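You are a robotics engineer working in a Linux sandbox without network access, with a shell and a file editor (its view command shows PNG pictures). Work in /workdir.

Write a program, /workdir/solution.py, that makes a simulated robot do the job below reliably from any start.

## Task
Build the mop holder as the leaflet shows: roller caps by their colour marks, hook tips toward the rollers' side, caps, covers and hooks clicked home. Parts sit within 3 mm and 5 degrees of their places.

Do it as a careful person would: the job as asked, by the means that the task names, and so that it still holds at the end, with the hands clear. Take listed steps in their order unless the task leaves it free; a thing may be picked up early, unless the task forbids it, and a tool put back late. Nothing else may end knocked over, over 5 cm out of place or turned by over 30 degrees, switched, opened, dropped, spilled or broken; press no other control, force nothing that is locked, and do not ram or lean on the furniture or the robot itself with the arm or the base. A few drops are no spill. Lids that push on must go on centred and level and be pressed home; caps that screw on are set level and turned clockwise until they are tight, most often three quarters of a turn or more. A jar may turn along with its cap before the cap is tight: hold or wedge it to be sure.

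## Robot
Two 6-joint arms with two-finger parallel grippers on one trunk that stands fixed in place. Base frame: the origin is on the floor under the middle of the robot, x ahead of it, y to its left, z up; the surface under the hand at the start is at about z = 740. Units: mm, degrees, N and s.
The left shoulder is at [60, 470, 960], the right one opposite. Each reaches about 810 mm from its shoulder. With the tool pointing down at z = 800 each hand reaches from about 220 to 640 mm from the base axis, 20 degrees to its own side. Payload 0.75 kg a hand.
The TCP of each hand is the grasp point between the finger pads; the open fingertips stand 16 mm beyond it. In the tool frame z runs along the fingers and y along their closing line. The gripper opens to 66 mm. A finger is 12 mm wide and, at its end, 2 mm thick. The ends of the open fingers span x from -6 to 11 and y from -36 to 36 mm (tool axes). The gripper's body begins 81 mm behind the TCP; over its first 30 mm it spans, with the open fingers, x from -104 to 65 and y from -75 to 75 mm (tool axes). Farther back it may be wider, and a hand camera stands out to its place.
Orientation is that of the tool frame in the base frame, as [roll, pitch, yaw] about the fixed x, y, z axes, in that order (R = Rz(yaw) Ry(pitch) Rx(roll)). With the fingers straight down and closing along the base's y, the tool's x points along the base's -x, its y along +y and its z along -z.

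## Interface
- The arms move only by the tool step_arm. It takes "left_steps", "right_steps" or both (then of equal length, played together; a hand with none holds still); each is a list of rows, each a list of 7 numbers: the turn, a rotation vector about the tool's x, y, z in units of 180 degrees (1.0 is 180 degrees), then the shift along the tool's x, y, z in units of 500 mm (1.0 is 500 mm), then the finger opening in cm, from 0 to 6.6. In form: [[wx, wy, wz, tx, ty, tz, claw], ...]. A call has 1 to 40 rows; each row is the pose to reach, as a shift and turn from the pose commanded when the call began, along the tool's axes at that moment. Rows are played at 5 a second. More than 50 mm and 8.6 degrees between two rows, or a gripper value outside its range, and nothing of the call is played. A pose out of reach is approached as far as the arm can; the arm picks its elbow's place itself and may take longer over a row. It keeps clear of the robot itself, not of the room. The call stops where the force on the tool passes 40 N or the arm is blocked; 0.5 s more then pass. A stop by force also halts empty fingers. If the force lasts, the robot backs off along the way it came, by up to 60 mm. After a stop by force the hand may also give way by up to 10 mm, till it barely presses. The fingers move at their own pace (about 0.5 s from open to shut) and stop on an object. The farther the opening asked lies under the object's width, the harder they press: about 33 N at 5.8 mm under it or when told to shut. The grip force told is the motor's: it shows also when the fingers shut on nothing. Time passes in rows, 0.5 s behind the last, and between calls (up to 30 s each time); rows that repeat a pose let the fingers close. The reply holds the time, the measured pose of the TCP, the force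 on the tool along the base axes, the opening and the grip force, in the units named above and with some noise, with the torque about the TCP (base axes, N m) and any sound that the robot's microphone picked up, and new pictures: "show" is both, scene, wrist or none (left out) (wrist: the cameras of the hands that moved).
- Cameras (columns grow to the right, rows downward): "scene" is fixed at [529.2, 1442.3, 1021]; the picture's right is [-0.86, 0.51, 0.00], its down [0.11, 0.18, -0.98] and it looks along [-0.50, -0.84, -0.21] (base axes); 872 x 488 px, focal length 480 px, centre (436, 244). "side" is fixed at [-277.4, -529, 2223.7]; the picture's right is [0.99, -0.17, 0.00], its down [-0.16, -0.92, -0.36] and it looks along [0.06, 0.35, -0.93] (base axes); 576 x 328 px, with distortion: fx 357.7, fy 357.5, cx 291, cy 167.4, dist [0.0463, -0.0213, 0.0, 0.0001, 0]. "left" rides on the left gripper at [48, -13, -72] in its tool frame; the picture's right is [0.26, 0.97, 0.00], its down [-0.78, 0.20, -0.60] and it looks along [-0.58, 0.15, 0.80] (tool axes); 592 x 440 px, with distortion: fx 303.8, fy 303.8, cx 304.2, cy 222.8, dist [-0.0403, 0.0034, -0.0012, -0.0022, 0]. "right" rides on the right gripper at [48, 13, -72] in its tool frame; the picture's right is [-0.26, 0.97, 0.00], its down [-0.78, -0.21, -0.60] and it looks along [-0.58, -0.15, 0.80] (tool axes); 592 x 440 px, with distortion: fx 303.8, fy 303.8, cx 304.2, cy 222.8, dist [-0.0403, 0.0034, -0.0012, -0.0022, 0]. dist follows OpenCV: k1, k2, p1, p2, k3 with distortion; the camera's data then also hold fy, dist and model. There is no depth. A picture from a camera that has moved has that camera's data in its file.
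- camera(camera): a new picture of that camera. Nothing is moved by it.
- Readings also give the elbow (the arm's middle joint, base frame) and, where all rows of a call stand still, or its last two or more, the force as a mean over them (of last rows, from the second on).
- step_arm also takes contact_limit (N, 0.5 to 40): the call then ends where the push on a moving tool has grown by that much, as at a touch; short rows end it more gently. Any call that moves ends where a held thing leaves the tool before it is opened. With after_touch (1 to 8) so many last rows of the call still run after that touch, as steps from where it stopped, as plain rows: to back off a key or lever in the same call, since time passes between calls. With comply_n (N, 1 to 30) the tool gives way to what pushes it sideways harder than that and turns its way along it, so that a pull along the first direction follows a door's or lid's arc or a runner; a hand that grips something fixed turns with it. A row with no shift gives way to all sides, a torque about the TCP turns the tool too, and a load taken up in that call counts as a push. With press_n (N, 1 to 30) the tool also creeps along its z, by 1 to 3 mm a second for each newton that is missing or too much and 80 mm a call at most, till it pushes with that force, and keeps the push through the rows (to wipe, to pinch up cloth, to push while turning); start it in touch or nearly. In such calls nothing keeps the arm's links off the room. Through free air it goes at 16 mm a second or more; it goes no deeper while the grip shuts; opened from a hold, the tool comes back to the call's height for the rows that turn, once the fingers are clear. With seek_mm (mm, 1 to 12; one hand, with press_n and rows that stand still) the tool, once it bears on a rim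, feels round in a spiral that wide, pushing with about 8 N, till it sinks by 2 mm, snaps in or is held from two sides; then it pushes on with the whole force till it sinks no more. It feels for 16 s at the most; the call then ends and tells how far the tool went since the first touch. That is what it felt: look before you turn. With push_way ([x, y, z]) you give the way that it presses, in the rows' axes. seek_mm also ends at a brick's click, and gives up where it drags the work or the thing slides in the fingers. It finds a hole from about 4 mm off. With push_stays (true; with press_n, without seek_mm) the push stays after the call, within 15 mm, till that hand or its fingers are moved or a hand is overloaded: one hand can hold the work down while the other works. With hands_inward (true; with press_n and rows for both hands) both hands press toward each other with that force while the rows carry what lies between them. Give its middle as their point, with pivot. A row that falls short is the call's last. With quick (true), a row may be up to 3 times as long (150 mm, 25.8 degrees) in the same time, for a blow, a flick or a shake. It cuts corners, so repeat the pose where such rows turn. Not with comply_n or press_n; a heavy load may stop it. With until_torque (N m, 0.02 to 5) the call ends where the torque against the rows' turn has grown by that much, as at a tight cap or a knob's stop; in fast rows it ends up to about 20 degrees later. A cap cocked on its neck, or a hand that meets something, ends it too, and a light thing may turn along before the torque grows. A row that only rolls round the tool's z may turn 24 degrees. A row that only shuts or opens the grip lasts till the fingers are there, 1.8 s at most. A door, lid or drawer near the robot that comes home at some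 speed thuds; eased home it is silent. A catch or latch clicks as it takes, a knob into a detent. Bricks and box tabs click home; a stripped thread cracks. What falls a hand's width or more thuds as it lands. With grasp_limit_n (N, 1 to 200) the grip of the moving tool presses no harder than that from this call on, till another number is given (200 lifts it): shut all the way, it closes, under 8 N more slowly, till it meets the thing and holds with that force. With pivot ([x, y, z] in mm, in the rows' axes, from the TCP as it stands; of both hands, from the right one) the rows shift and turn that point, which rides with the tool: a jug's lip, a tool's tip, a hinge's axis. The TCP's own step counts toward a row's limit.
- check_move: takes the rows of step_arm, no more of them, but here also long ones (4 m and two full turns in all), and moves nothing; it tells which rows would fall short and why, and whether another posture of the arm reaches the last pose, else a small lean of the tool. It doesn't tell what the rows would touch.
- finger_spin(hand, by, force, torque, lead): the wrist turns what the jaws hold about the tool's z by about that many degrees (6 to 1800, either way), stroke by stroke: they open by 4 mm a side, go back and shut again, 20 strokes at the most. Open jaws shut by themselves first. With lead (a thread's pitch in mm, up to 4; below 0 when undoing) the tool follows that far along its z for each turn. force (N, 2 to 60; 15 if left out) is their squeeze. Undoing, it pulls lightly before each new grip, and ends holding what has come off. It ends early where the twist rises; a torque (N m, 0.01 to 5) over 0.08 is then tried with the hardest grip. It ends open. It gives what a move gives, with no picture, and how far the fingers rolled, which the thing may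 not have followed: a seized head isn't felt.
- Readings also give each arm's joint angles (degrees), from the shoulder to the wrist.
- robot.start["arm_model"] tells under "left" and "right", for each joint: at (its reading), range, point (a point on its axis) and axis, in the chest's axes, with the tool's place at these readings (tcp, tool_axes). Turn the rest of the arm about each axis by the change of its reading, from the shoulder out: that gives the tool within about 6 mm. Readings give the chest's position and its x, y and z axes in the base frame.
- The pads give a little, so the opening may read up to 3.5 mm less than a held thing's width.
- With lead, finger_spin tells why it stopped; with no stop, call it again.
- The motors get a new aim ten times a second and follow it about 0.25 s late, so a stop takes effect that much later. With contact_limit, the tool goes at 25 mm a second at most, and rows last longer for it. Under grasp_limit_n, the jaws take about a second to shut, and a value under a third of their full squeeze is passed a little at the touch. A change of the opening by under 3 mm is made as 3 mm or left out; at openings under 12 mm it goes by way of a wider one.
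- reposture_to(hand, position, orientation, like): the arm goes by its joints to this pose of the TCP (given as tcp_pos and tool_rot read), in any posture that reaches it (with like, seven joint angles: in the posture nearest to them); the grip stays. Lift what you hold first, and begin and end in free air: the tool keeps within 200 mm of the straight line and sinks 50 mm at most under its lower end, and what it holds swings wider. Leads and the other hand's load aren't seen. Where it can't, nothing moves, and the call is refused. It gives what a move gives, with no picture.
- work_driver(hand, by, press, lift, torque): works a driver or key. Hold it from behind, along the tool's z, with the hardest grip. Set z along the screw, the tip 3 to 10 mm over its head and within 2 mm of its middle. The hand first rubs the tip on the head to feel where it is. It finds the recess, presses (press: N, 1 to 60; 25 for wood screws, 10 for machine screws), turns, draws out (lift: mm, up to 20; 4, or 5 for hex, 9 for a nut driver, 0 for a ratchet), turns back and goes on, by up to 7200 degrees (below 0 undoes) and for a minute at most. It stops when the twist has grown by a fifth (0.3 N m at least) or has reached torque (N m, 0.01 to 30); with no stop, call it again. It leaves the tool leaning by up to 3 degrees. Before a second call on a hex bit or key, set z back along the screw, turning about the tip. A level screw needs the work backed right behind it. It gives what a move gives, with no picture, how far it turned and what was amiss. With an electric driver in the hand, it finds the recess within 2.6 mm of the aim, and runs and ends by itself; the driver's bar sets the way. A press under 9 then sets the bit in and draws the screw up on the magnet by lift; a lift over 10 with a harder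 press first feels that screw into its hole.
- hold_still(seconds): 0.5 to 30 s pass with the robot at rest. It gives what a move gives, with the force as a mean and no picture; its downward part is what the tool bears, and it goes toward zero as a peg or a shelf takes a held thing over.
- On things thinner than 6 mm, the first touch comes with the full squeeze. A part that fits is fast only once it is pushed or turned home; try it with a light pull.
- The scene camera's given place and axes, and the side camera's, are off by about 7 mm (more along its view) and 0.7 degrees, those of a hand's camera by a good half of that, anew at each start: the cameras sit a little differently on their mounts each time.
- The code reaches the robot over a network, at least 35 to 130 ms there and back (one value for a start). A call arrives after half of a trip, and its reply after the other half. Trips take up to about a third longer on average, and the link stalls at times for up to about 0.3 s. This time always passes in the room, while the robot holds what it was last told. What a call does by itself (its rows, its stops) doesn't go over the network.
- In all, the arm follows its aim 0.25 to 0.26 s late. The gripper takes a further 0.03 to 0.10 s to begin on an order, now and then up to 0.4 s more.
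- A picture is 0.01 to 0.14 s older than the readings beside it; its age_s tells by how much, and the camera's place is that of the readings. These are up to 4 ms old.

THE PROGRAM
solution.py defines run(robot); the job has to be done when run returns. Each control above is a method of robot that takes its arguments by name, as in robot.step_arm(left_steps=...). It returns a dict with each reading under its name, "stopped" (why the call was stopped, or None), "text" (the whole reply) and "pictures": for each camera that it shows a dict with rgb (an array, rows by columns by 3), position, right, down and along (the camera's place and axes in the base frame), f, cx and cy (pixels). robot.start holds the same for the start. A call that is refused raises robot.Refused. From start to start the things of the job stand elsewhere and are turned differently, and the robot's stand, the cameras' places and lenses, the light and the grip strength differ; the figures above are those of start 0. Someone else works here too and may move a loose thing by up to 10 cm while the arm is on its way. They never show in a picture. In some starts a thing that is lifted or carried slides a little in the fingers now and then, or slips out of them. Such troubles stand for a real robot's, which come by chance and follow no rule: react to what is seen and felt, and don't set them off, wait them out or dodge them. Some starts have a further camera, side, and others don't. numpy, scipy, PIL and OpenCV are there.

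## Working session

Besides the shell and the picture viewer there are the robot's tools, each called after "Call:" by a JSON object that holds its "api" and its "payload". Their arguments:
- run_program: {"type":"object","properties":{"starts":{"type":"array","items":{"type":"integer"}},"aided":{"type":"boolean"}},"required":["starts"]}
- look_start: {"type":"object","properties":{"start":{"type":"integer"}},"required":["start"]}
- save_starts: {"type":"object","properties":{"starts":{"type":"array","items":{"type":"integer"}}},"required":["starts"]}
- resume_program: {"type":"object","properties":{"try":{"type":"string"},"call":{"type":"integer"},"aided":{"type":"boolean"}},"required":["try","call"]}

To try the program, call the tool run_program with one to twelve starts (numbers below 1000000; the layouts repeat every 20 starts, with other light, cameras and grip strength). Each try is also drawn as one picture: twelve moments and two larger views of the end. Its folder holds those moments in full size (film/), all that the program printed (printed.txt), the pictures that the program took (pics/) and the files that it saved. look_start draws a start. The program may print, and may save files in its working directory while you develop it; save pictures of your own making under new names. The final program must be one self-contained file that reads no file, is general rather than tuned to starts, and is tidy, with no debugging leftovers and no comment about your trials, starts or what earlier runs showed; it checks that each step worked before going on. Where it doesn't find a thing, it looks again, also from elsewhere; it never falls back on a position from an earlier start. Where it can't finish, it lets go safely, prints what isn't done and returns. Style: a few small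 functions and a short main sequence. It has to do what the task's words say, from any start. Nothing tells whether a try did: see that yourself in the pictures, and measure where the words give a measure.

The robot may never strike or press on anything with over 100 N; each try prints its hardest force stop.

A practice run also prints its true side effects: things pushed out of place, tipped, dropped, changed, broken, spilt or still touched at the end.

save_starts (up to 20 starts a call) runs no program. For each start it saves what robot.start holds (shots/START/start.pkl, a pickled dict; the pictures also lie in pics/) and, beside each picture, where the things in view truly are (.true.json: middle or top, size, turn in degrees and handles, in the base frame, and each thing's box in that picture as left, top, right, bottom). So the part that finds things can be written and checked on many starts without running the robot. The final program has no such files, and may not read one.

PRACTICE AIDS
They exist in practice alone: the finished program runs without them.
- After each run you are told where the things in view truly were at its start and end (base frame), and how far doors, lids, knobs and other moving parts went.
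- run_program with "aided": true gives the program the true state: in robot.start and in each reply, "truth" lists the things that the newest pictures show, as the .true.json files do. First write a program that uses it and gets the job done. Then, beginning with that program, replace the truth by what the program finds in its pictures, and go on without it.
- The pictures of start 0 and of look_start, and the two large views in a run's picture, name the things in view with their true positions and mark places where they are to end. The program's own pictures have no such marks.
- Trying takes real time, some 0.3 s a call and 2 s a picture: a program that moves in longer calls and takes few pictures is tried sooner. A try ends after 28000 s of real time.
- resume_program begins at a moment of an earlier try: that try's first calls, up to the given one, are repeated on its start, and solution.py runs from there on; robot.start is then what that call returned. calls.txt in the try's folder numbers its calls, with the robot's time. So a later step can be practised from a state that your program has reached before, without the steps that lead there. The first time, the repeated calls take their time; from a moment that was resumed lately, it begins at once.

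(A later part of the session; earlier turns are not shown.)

```bash
cd /workdir && ls runs | tail -12 && wc -l core.py find.py job.py && cat job.py
```

```text
023_start3
024_start2
025_start2
026_start2
027_start104
027_start105
027_start106
027_start108
027_start109
027_start110
027_start112
027_start113
  637 core.py
  122 find.py
  573 job.py
 1332 total
from find import *  #X

# ---------------------------------------------------------------- the bench

LEVELS = np.array([741, 745, 749, 753, 757, 762, 769, 777, 786, 793, 800])
SLAB = block(0, 0, (450, 90, 0))


@lru_cache
def hand_points(opening):
    """Points on the underside of the fingers and of the gripper's body, in the tool's frame."""
    t = np.array([0, .1, .2, .35, .5, .7, 1])[:, None, None]
    finger = (FINGER[:4] * (1 - t) + FINGER[4:] * t).reshape(-1, 3)
    finger = np.vstack([finger, (finger[::2] + finger[1::2]) / 2]) + [0, opening / 2, 0]
    body = [(x, y, -77) for x in np.linspace(-104, 65, 12) for y in np.linspace(-75, 75, 11)]
    return np.vstack([finger, finger * [1, -1, 1], body])


class Terrain:
    """For several heights, how far each cell of the table is from anything that reaches higher."""

    def __init__(self, heights):
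        self.gaps = np.array([cv2.distanceTransform(np.uint8(heights < z), cv2.DIST_L2, 3) for z in LEVELS])

    def crowding(self, points, margin=4):
        """By how much, in all, points come nearer than margin to things."""
        i, j = np.clip(np.round(points[:, :2] - CORNER).astype(int), 0, np.array(CELLS) - 1).T
        level = np.searchsorted(LEVELS, points[:, 2]) - 1
        return np.maximum(margin - self.gaps[level, i, j] * (level >= 0), 0).sum()


class Bench(Tracker):
    """The trays, the loose parts and the parts already mounted."""

    def __init__(self, robot):
        super().__init__(robot)
        self.trays, self.loose, self.misses = {}, [], []

    def clicks(self):
        return sum(arm.clicks for arm in self.arms)

    def floor(self, near=35, far=110, aside=150):
        """A map of the height at which parts rest, and zero away from the trays and the table between them."""
        heights = np.zeros(CELLS, np.float32)
        outline = block((far - near) / 2, 0, (300 + near + far, 168 + 2 * aside, 0))
        paint(heights, np.vstack([apply(tray, outline) for tray in self.trays.values()]), TABLE)
        for tray in self.trays.values():
            paint(heights, apply(tray, block(0, 0, (298, 166, 0))), TRAY_FLOOR)
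        return paint(heights, apply(self.plate(), SLAB), PLATE_TOP)

    def terrain(self, without=None):
        heights = np.full(CELLS, TABLE, np.float32)
        for tray in self.trays.values():
            paint(heights, apply(tray, block(0, 0, (300, 168, 0))), PLATE_TOP)
            paint(heights, apply(tray, block(0, 0, (290, 158, 0))), TRAY_FLOOR)
        solids = moved(self.plate(), [(None, SLAB)] + PLATE + self.placed)
        solids += [solid for part in self.loose if part is not without for solid in moved(part.pose, HULLS[part.kind])]
        for _, points in sorted(solids, key=lambda solid: solid[1][:, 2].max()):
            paint(heights, points, points[:, 2].max())
        return Terrain(heights)

    def travel(self, arm, goal, claw=None):
        """Gets the other hand out of the way unless it grips, then leads this one to a pose."""
        for other in self.arms:
            if other is not arm and other.claw and tip(other.pose())[1] * other.sign < 300:
                self.park(other)
        self.lead(arm, goal, claw)

    def lead(self, arm, goal, claw=None):
        """Takes the hand and its load over all that is in the way to a pose."""
        terrain, start = self.terrain(), arm.pose()
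        if norm(untwist(inv(start) @ goal)) < 25:
            return arm.glide(goal, 6, claw)
        points = np.vstack([hand_points(arm.claw if claw is None else claw), *([arm.load.points()] if arm.load else [])])
        for top in max(tip(start)[2], tip(goal)[2]) + np.arange(0, 120, 6):
            way = arm.arc(above(start, top - tip(start)[2]), above(goal, top - tip(goal)[2]))
            if not any(terrain.crowding(apply(above(pose, -8), points), 12) for pose in way):
                break
        if top > tip(start)[2] + 3 and tip(start)[2] < 830:
            arm.glide(way[0], 14)
        arm.go(way[1:] + way[-1:] + between(way[-1], goal, 10), claw)

    def park(self, arm):
        self.lead(arm, hand_at((330, 400 * arm.sign, 900), 0))

    def look_at(self, arm, point, distance, yaw, lean):
        goal = arm.sight(point, distance, yaw, lean)
        if goal is not None:
            self.travel(arm, goal, None if arm.load else 66)
        return arm.look()

    def find_plate(self, arm):
        """Looks for the plate from above, first where it was."""
        self.doubt_plate(5)
        for (x, y), distance in zip(((0, 40), (0, 0), (80, 60), (-60, 60), (40, -90)), (270, 350, 350, 350, 380)):
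            point = self.plate()[:3, 3] + (x, y * arm.sign, 0)
            if self.see_plate(self.look_at(arm, point, distance, arm.heading(point) / 2, -10)) is not None:
                return
        raise Stuck('the plate was not found')

    def check_plate(self, arm):
        """Looks where the plate has got to after it was touched."""
        self.doubt_plate(2)
        if self.see_plate(arm.look()) is None:
            self.find_plate(arm)

    def free_floor(self, plan):
        taken = plan.draw(np.zeros(CELLS, np.uint8), self.plate(), PLATE + self.placed, 1)
        return self.floor() * (cv2.dilate(taken, disc(7)) == 0)

    def notice(self, view):
        """Replaces what was known of the loose parts within a view by what it shows."""
        plan = Plan(view)
        found = plan.parts(self.free_floor(plan))
        note(view, *[part.fit for part in found], floor=(dict(self.trays), self.plate(), list(self.placed)))  #D
        self.loose = [part for part in self.loose if not plan.shows(part)]
        for new in found:
            new.sure = new.kind != 'stray' and plan.shows(new)
            same = [part for part in self.loose if norm(new.middle() - part.middle()) < 15 and part not in found]
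            if new.sure or not any(part.sure for part in same):
                self.loose = [part for part in self.loose if part not in same] + [new]
        say('   sees', ' '.join('%s%s(%d,%d)%d/%d%s' % (p.kind[:2], '' if upright(p.pose) else '_', *p.middle()[:2], 99 * p.fit.share, 99 * p.fill, '' if p.sure else '?') for p in found))  #D


# ---------------------------------------------------------------- planning

SPARE = 8


def twins(kind, pose):
    """The poses that a part's symmetry makes equal to this one."""
    return [pose @ turn(2, angle) for angle in range(0, 360, dict(hook=360, level=180).get(kind, 15))]


def grips(kind, leans):
    """Poses of the hand on a part, in the part's frame."""
    return [hand_at((0, 0, MIDDLES[kind]), yaw, lean) @ shift(0, 0, 3.5)
            for yaw in range(0, 360, 90 if kind == 'hook' else 360) for lean in leans]


def effort(arm, terrain, hand, opening):
    """How awkward a pose of the opened hand is; infinite where it is out of reach."""
    if abs(hand[2, 1]) > .2 or not -.7 < hand[2, 0] < .52 or hand[2, 2] > 0:
        return np.inf
    q = arm.joints(hand)
    room = min((q - LOWEST).min(), (HIGHEST - q).min())
    if room < 3 or apply(hand, (0, 0, -200))[0] < 215:
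        return np.inf
    return (terrain.crowding(apply(hand, hand_points(opening))) + max(75 - q[2], 0) ** 2 / 40
            + abs(q[5] - q[3]) / 30 + 6 * hand[2, 0] ** 2 + max(15 - room, 0) / 2)


class Move:
    """One carry: its effort, the arm, the part, the grip on it, and the part's pose before and after."""

    def __init__(self, cost=np.inf, arm=None, part=None, grip=None, start=None, end=None):
        self.cost, self.arm, self.part, self.grip, self.start, self.end = cost, arm, part, grip, start, end
        self.final = False


def cheapest(moves):
    return min([Move(), *moves], key=lambda move: move.cost)


def carries(bench, terrain, part, ends, leans=range(-10, 35, 5)):
    """The ways to carry a part to one of the given poses; ends maps a grip to poses and their further effort."""
    opening = WIDTHS[part.kind] + SPARE
    for arm, grip in product(bench.arms, grips(part.kind, leans)):
        cost, start = min(((effort(arm, terrain, pose @ grip, opening), pose) for pose in twins(part.kind, part.pose)),
                          key=lambda pair: pair[0])
        cost += 30 * sum(norm(untwist(inv(miss) @ start @ grip)) < 12 for miss in bench.misses)
        if part.kind == 'hook' and upright(part.pose):  # it shows best from aslant, its tip along the closing line
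            cost += 15 * abs(grip[0, 1]) + max(10 - lean_of(start @ grip), 0)
        if cost < np.inf:
            for end, further in ends(grip):
                yield Move(cost + further + effort(arm, terrain, end @ grip, opening), arm, part, grip, start, end)


def direct(bench, terrain, part, seat):
    ends = [(pose, 0) for pose in twins(part.kind, bench.plate() @ seat.pose)]
    move = cheapest(carries(bench, terrain, part, lambda grip: ends))
    move.final = True
    return move


def free_spot(bench, terrain, distance, radius):
    """The best place on the table or in a tray with nothing within radius; distance rates the cells."""
    floor = bench.floor(-4, -4, -4)
    gap = np.where(floor == TABLE, terrain.gaps[0], terrain.gaps[1] * (floor == TRAY_FLOOR))
    cell = np.unravel_index(np.argmin(distance + 30 * np.maximum(radius - gap, 0) + 1e4 * (gap == 0)), CELLS)
    return *GRID[cell], floor[cell]


def home_spot(bench, terrain, sign):
    """A roomy place within easy reach of the arm on one side."""
    return free_spot(bench, terrain, norm(GRID - (430, 330 * sign), axis=2), 45)


def grounded(kind, pose):
    """A pose raised or lowered till the part just touches the level of its origin."""
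    return above(pose, pose[2, 3] - Part(kind, pose).points()[:, 2].min())


def tilted(kind, pose, grip, angle):
    """A resting pose tipped about the closing line of a grip, on its lowest edge."""
    axis = (pose @ grip)[:3, 1]
    return grounded(kind, frame(twist(np.r_[0, 0, 0, axis * angle])[:3, :3] @ pose[:3, :3], pose[:3, 3]))


def plan_move(bench, part, seat):
    """The next carry that brings a part nearer to its seat: there, to the other hand, or onto its foot."""
    terrain, kind = bench.terrain(part), part.kind
    move = direct(bench, terrain, part, seat) if upright(part.pose) else Move()
    if move.cost < 22:
        return move
    reach = [norm(GRID - shoulder[:2], axis=2) for shoulder in SHOULDERS.values()]
    spots = [free_spot(bench, terrain, np.maximum(*reach), 28)]
    if not upright(part.pose):
        spots.append(home_spot(bench, terrain, np.sign(part.pose[1, 3])))
    stops = [flat(*spot, yaw) for spot in spots for yaw in YAWS.get(kind, [0])[::2]]
    stops = [(stop, 20 + min(direct(bench, terrain, Part(kind, stop), seat).cost, 60)) for stop in stops]
    stops = [(twin, further) for stop, further in stops for twin in twins(kind, stop)]
    if upright(part.pose):
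        stops = [(stop, further) for stop, further in stops if further < 80]
        return cheapest([move, *carries(bench, terrain, part, lambda grip: stops)])

    def tipped(grip):
        return [(tilted(kind, stop, grip, -angle * np.sign(grip[2, 0])), further + abs(angle) / 3)
                for stop, further in stops for angle in (18, 26)]
    lying = grounded(kind, frame(part.pose[:3, :3]))
    turned = [(flat(*spots[1], yaw) @ lying, 150 + abs(wrap(yaw + np.degrees(np.arctan2(*lying[1::-1, 2])))) / 10)
              for yaw in range(0, 360, 30)]
    return cheapest([*carries(bench, terrain, part, tipped, (-56, -48, 60, 68)),
                     *carries(bench, terrain, part, lambda grip: turned, (-100, -90, -80, 80, 90, 100))])


# ---------------------------------------------------------------- handling

def last_look(bench, move):
    """Looks at the part from close by; returns it and the hand's pose on it, if it still lies as planned."""
    arm, hand = move.arm, move.start @ move.grip
    bench.notice(bench.look_at(arm, move.part.middle(), 150, heading_of(hand), min(round(lean_of(hand)), 20)))
    for part in bench.loose:
        if part.kind == move.part.kind and part.sure and part is not move.part:
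            for pose in twins(part.kind, part.pose):
                change = untwist(inv(pose) @ move.start)
                if norm(change[:3]) < 8 and norm(change[3:]) < 12:
                    return part, pose @ move.grip
    say('   not there')  #D
    bench.loose = [part for part in bench.loose if part is not move.part]
    return None, hand


def pick(bench, move):
    """Grips the part where a last look shows it; tells whether the hand now holds it."""
    arm, kind = move.arm, move.part.kind
    part, goal = last_look(bench, move)
    if part:
        ready = above(goal @ shift(0, 0, -22), 8)
        bench.travel(arm, ready, WIDTHS[kind] + SPARE)
        arm.settle(ready, 1.2, 6, 2, tries=3)
        arm.glide(above(goal, 1), 6)
        arm.settle(goal, 1, 1.2, 2, tries=3)
        miss = tip(arm.pose()) - tip(goal)
        width = arm.grip(0) if norm(miss[:2]) < 4 and miss[2] < 4.6 else 0
        say('   pick', miss, 'width', float(width), 'moved', part.middle() - move.part.middle())  #D
        if abs(width + 1 - WIDTHS[kind]) < 2.5:
            bench.loose.remove(part)
            arm.load = Part(kind, twist(untwist(inv(arm.pose()) @ goal) * [1, 0, 1, 0, 1, 0]) @ inv(move.grip))
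            return True
        let_go(arm, WIDTHS[kind] + SPARE)
        bench.notice(arm.look())
    bench.misses.append(goal)
    return False


def let_go(arm, opening):
    """Opens the fingers a little, draws the hand back and opens it wide."""
    arm.load = None
    arm.grip(opening)
    arm.glide(above(arm.pose() @ shift(0, 0, -24), 26), 8)
    arm.grip(66)


def lower(arm, point, aim, depth=0):
    """Lowers a point of the hand toward the aim till it bears on something; returns the height that is left.

    Just over a rim that stands depth above the aim, it waits till the point is well centred.
    """
    lead = waits = 0
    miss = apply(arm.pose(), point) - aim
    while lead < (3.5 if miss[2] < depth + 3 else 12) and miss[2] > -6:
        gap = miss[2] - depth
        wait = depth and .2 < gap < 2.5 and norm(miss[:2]) > .4 and waits < 6
        drop = 0 if wait else np.clip(min(abs(gap) - 1.5, miss[2]), 1.3, 5)
        arm.inch(point, np.r_[np.clip(-miss[:2], -2.5, 2.5), -drop])
        before, miss = miss[2], apply(arm.pose(), point) - aim
        sunk, waits = before - miss[2], waits + wait
        lead = np.clip(lead + drop - sunk, 0, 1 if 0 < drop < 2 * sunk else 99)
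        say('      lower', miss, lead, arm.reply[arm.side + '_force'])  #D
    return miss[2]


def press(arm, forces):
    """Pushes down harder and harder where the hand is, till something clicks or gives way."""
    clicks, start = arm.clicks, arm.pose()
    for force in forces:
        sunk = tip(start)[2] - tip(arm.pose())[2]
        if arm.clicks > clicks or sunk > 2.5 or not arm.push(above(start, -sunk), force):
            break
        say('      push', force, tip(arm.pose()) - tip(start), arm.reply[arm.side + '_force'])  #D
    arm.push(arm.pose(), 0)


def set_down(bench, arm, end):
    """Stands the held part at a free place."""
    part = Part(arm.load.kind, end)
    for attempt in range(2):
        bench.travel(arm, above(end @ inv(arm.load.pose), 14))
        if not attempt:
            arm.look()
    foot = arm.load.pose[:3, 3]
    height = lower(arm, foot, end[:3, 3])
    say('   down', height)  #D
    let_go(arm, WIDTHS[part.kind] + SPARE)
    if end[2, 2] > .7:
        part.pose = flat(*end[:2, 3], part.points()[:, 2].min(), yaw_of(end))
    bench.loose.append(part)
    bench.notice(arm.look())


def put_away(bench, arm):
    """Stands the held part at a free place on the arm's own side."""
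    terrain, load = bench.terrain(), arm.load
    spot = home_spot(bench, terrain, arm.sign)
    set_down(bench, arm, min((flat(*spot, yaw) for yaw in range(0, 360, 15)),
                             key=lambda end: effort(arm, terrain, end @ inv(load.pose), WIDTHS[load.kind] + SPARE)))


def hover(bench, arm, local, height, claw=None):
    """Brings the hand or its load over a pose given on the plate; returns that pose as it is seen from there."""
    for attempt in range(4):
        goal = bench.plate() @ local
        bench.travel(arm, above(goal @ inv(arm.load.pose) if arm.load else goal, height), claw)
        plate = bench.see_plate(arm.look())
        seen = frame((bench.plate() @ local)[:3, :3], apply(bench.plate() if plate is None else plate, local[:3, 3]))
        if plate is None and not attempt:
            bench.find_plate(arm)
        elif norm((seen - goal)[:2, 3]) < 6:
            break
    return seen


def thread(arm, goal, depth):
    """Slides the held part onto its peg, feeling round if it meets the rim; tells whether it went on."""
    foot, hand = arm.load.pose[:3, 3], goal @ inv(arm.load.pose)
    arm.glide(above(hand, depth + 7), 3)
    arm.settle(above(hand, depth + 6), 1.5, 3, 1, foot, 3)
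    height = lower(arm, foot, goal[:3, 3], depth)
    for degrees in (.5, .75, 1, 1.2):
        if height < .4 * depth:
            break
        arm.wiggle(degrees)
        at = apply(arm.pose(), foot)
        say('      wiggle', degrees, at - goal[:3, 3])  #D
        if at[2] - goal[2, 3] < height - 1:
            height = lower(arm, foot, np.r_[at[:2], goal[2, 3]])
    return height < .4 * depth


def insert(bench, arm, end, seat):
    """Puts the held part on its seat and pushes as hard as the grip holds; tells whether it went on."""
    local, clicks = inv(bench.plate()) @ end, arm.clicks
    for _ in range(3):
        if thread(arm, hover(bench, arm, local, seat.depth + 12), seat.depth):
            press(arm, (6, 11, 16, 20) if seat.clicks and arm.clicks == clicks else ())
            let_go(arm, WIDTHS[seat.kind] + SPARE)
            bench.check_plate(arm)
            return True
        say('   BLOCKED')  #D
        arm.glide(above(arm.pose(), 12), 4)
        bench.doubt_plate(2)
    return False


def press_home(bench, seat):
    """Presses a part on its seat with the fingertips, astride a hook's stem; tells whether they met the part."""
    terrain, opening = bench.terrain(), 13 * (seat.kind == 'hook')
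    top = seat.pose @ shift(0, 0, 15.5)
    hands = [hand_at(top[:3, 3], yaw, lean) @ shift(-min(lean, 4), 0, 0) for lean in range(0, 35, 3)
             for yaw in ((90, 270) if opening else range(0, 360, 15))]
    arm, local = min(product(bench.arms, hands),
                     key=lambda pair: effort(pair[0], terrain, above(bench.plate() @ pair[1], 20), opening))
    goal = hover(bench, arm, local, 45, 66)
    arm.grip(opening)
    arm.glide(above(goal, 9), 6)
    height = lower(arm, TIP, tip(goal), 3)
    say('   PRESS HOME', arm.side, height, 'lean', lean_of(goal))  #D
    press(arm, (10, 16, 21, 25, 28, 45) if height > -4 else ())
    let_go(arm, opening)
    bench.check_plate(arm)
    return height > -4


# ---------------------------------------------------------------- the job

class Seat:
    """A part's place on the plate, how far it slides on, and whether it clicks home."""

    def __init__(self, kind, at, z, depth, clicks):
        self.kind, self.pose, self.depth, self.clicks = kind, shift(*at, z), depth, clicks


SEATS = ([Seat('level', CRADLE, 0, 5, False)] + [Seat('roller', at, 0, 33, False) for at in AXLES]
         + [Seat(min(MARKS, key=lambda colour: abs(MARKS[colour][0] - at[0])), at, 24.2, 9, True) for at in AXLES]
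         + [Seat('hook', at, 0, 10, True) for at in STUDS] + [Seat('cover', at, 0, 8, True) for at in BOSSES])


def calibrate(bench, arm):
    """Finds the camera's place on the hand and the plate, and learns the arm's errors from sights of it."""
    for y in (400, 300, 480):
        if arm.find_mount(arm.look()):
            break
        arm.glide(hand_at((380, y * arm.sign, 950), 0))
    bench.find_plate(arm)
    for offset, distance, turned, lean in ((60, 230, 35, 0), (130, 170, -30, -10), (130, 150, 20, 10)):
        point = apply(bench.plate(), (offset * arm.sign * np.sign(bench.plate()[1, 0]), 0, 0))
        bench.see_plate(bench.look_at(arm, point, distance, arm.heading(point) + turned * arm.sign, lean))


def find_tray_of(bench, arm):
    for x, y in product((450, 380, 520), (350, 280, 420)):
        point = np.array([x, bench.plate()[1, 3] + y * arm.sign, TABLE])
        tray = find_tray(Plan(bench.look_at(arm, point, 400, -15 * arm.sign, -25)))
        if tray is not None and tray[1, 3] * arm.sign > 0:
            bench.trays[arm.side] = tray
            say(arm.side, 'tray', tray[:2, 3], yaw_of(tray))  #D
            return
    raise Stuck('a tray was not found')


def survey(bench, arm, points, kind=None):
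    """Looks at points given in the frame of the arm's tray, till a part of the wanted kind is seen."""
    tray = bench.trays[arm.side]
    for x, y in points:
        bench.notice(bench.look_at(arm, apply(tray, (x, y * arm.sign, 0)), 260, yaw_of(tray) - 15 * arm.sign, -20))
        if any(part.kind == kind for part in bench.loose):
            return True


IN_TRAY = (-70, -60), (70, -60), (70, 60), (-70, 60)
ROUND_TRAY = (-100, -190), (-100, -330), (40, -330), (40, -190), (190, -120), (190, 60), (40, 160), (-90, 160)


def hold_axle(bench, arm):
    """Grips the plate's outer axle on the arm's side; returns the hand's pose on the plate."""
    axle = apply(bench.plate(), (140 * arm.sign * np.sign(bench.plate()[1, 0]), 12, 9))
    hands = [hand_at(axle, arm.heading(axle), lean) for lean in range(10, 45, 4)]
    hold = next((hand for hand in hands if arm.room(hand) > 8), hands[-1])
    goal = hover(bench, arm, inv(bench.plate()) @ hold, 55, 40)
    arm.glide(goal, 8)
    arm.settle(goal, 1, 2, 2, tries=3)
    arm.grip(0)
    say(arm.side, 'holds', float(arm.width))  #D
    return inv(bench.plate()) @ arm.pose()


def haul(bench):
    """Draws the plate with both hands to where they reach all of it."""
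    trays = list(bench.trays.values())
    middle = np.mean([apply(tray, (-62, 0, 0)) for tray in trays], 0)
    yaw = np.degrees(np.arctan2(*(trays[0] - trays[1])[1::-1, 3]))
    for _ in range(4):
        if norm(middle[:2] - bench.state[-3:-1]) < 20 and abs((yaw - bench.state[-1] + 90) % 180 - 90) < 5:
            return
        holds = [(arm, hold_axle(bench, arm)) for arm in bench.arms]
        if all(abs(arm.width - 9.5) < 2 for arm in bench.arms):
            start = bench.state[-3:].copy()
            way = np.r_[middle[:2] - start[:2], (yaw - start[2] + 90) % 180 - 90]
            for share, (arm, hold) in product(np.linspace(0, 1, int(norm(way * [1, 1, 3]) / 22) + 2)[1:], holds):
                bench.state[-3:] = start + way * share
                arm.glide(bench.plate() @ hold)
        bench.doubt_plate(8)
        for arm in bench.arms:
            arm.grip(30)
        for arm in bench.arms:
            let_go(arm, 30)
            bench.check_plate(arm)


def choose(bench, seat):
    """The best next carry for a seat; it looks round if no fitting part is known."""
    for points, arm in [(None, None), *product((IN_TRAY, ROUND_TRAY), bench.arms)]:
        if arm:
            survey(bench, arm, points, seat.kind)
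        move = cheapest(plan_move(bench, part, seat) for part in bench.loose if part.kind == seat.kind)
        if move.arm:
            return move
        say('no move for', seat.kind)  #D
    raise Stuck('no %s was found within reach' % seat.kind)


def look_about(bench, arm):
    """Looks for loose parts on the table under the hand."""
    point = np.r_[tip(arm.pose())[:2], TABLE]
    bench.notice(bench.look_at(arm, point, 220, arm.heading(point), -15))


def carry(bench, move, seat):
    """Makes one carry; tells whether the part is now on its seat."""
    arm = move.arm
    say(seat.kind, seat.pose[:2, 3], move.arm.side, 'cost', move.cost, 'from', move.start[:3, 3], 'to', move.end[:3, 3], 'FINAL' if move.final else '', 'lean', *[lean_of(p @ move.grip) for p in (move.start, move.end)], 'yaw', *[heading_of(p @ move.grip) for p in (move.start, move.end)])  #D
    try:
        if not pick(bench, move):
            return False
        if not move.final:
            set_down(bench, arm, move.end)
        elif insert(bench, arm, move.end, seat):
            return True
        else:
            put_away(bench, arm)
    except Dropped:
        say('DROPPED', tip(arm.pose()))  #D
        look_about(bench, arm)
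    return False


def secure(bench, seat, clicks):
    """Presses a seated part till it is heard to click; tells whether it is home, or else has come off."""
    for _ in range(4):
        if not seat.clicks or bench.clicks() > clicks:
            return True
        if not press_home(bench, seat):
            return False
    if bench.clicks() == clicks:
        print('Not done: a %s did not click home' % seat.kind)
    return True


def mount(bench, seat):
    """Brings a part to its seat, by as many carries as it takes, and sees it home."""
    for _ in range(20):
        move, clicks = choose(bench, seat), bench.clicks()
        if carry(bench, move, seat) and secure(bench, seat, clicks):
            bench.placed += moved(seat.pose, SHAPES[seat.kind])
            say('   RESULT', seat.kind, 'ok')  #D
            return
    raise Stuck('no %s could be mounted' % seat.kind)


def run(robot):
    robot = Rec(robot)  #D
    bench = Bench(robot)
    bench.state[-3:] = 480, 0, -90
    try:
        for arm in bench.arms[::-1]:
            calibrate(bench, arm)
        for arm in bench.arms:
            find_tray_of(bench, arm)
        haul(bench)
        for arm in bench.arms:
            survey(bench, arm, IN_TRAY)
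        for seat in SEATS:
            mount(bench, seat)
    except Stuck as reason:
        print('Not done:', reason)
    finally:  #D
        dump()  #D
    for arm in bench.arms:
        if arm.load:
            put_away(bench, arm)
        bench.park(arm)
    dump()  #D
```

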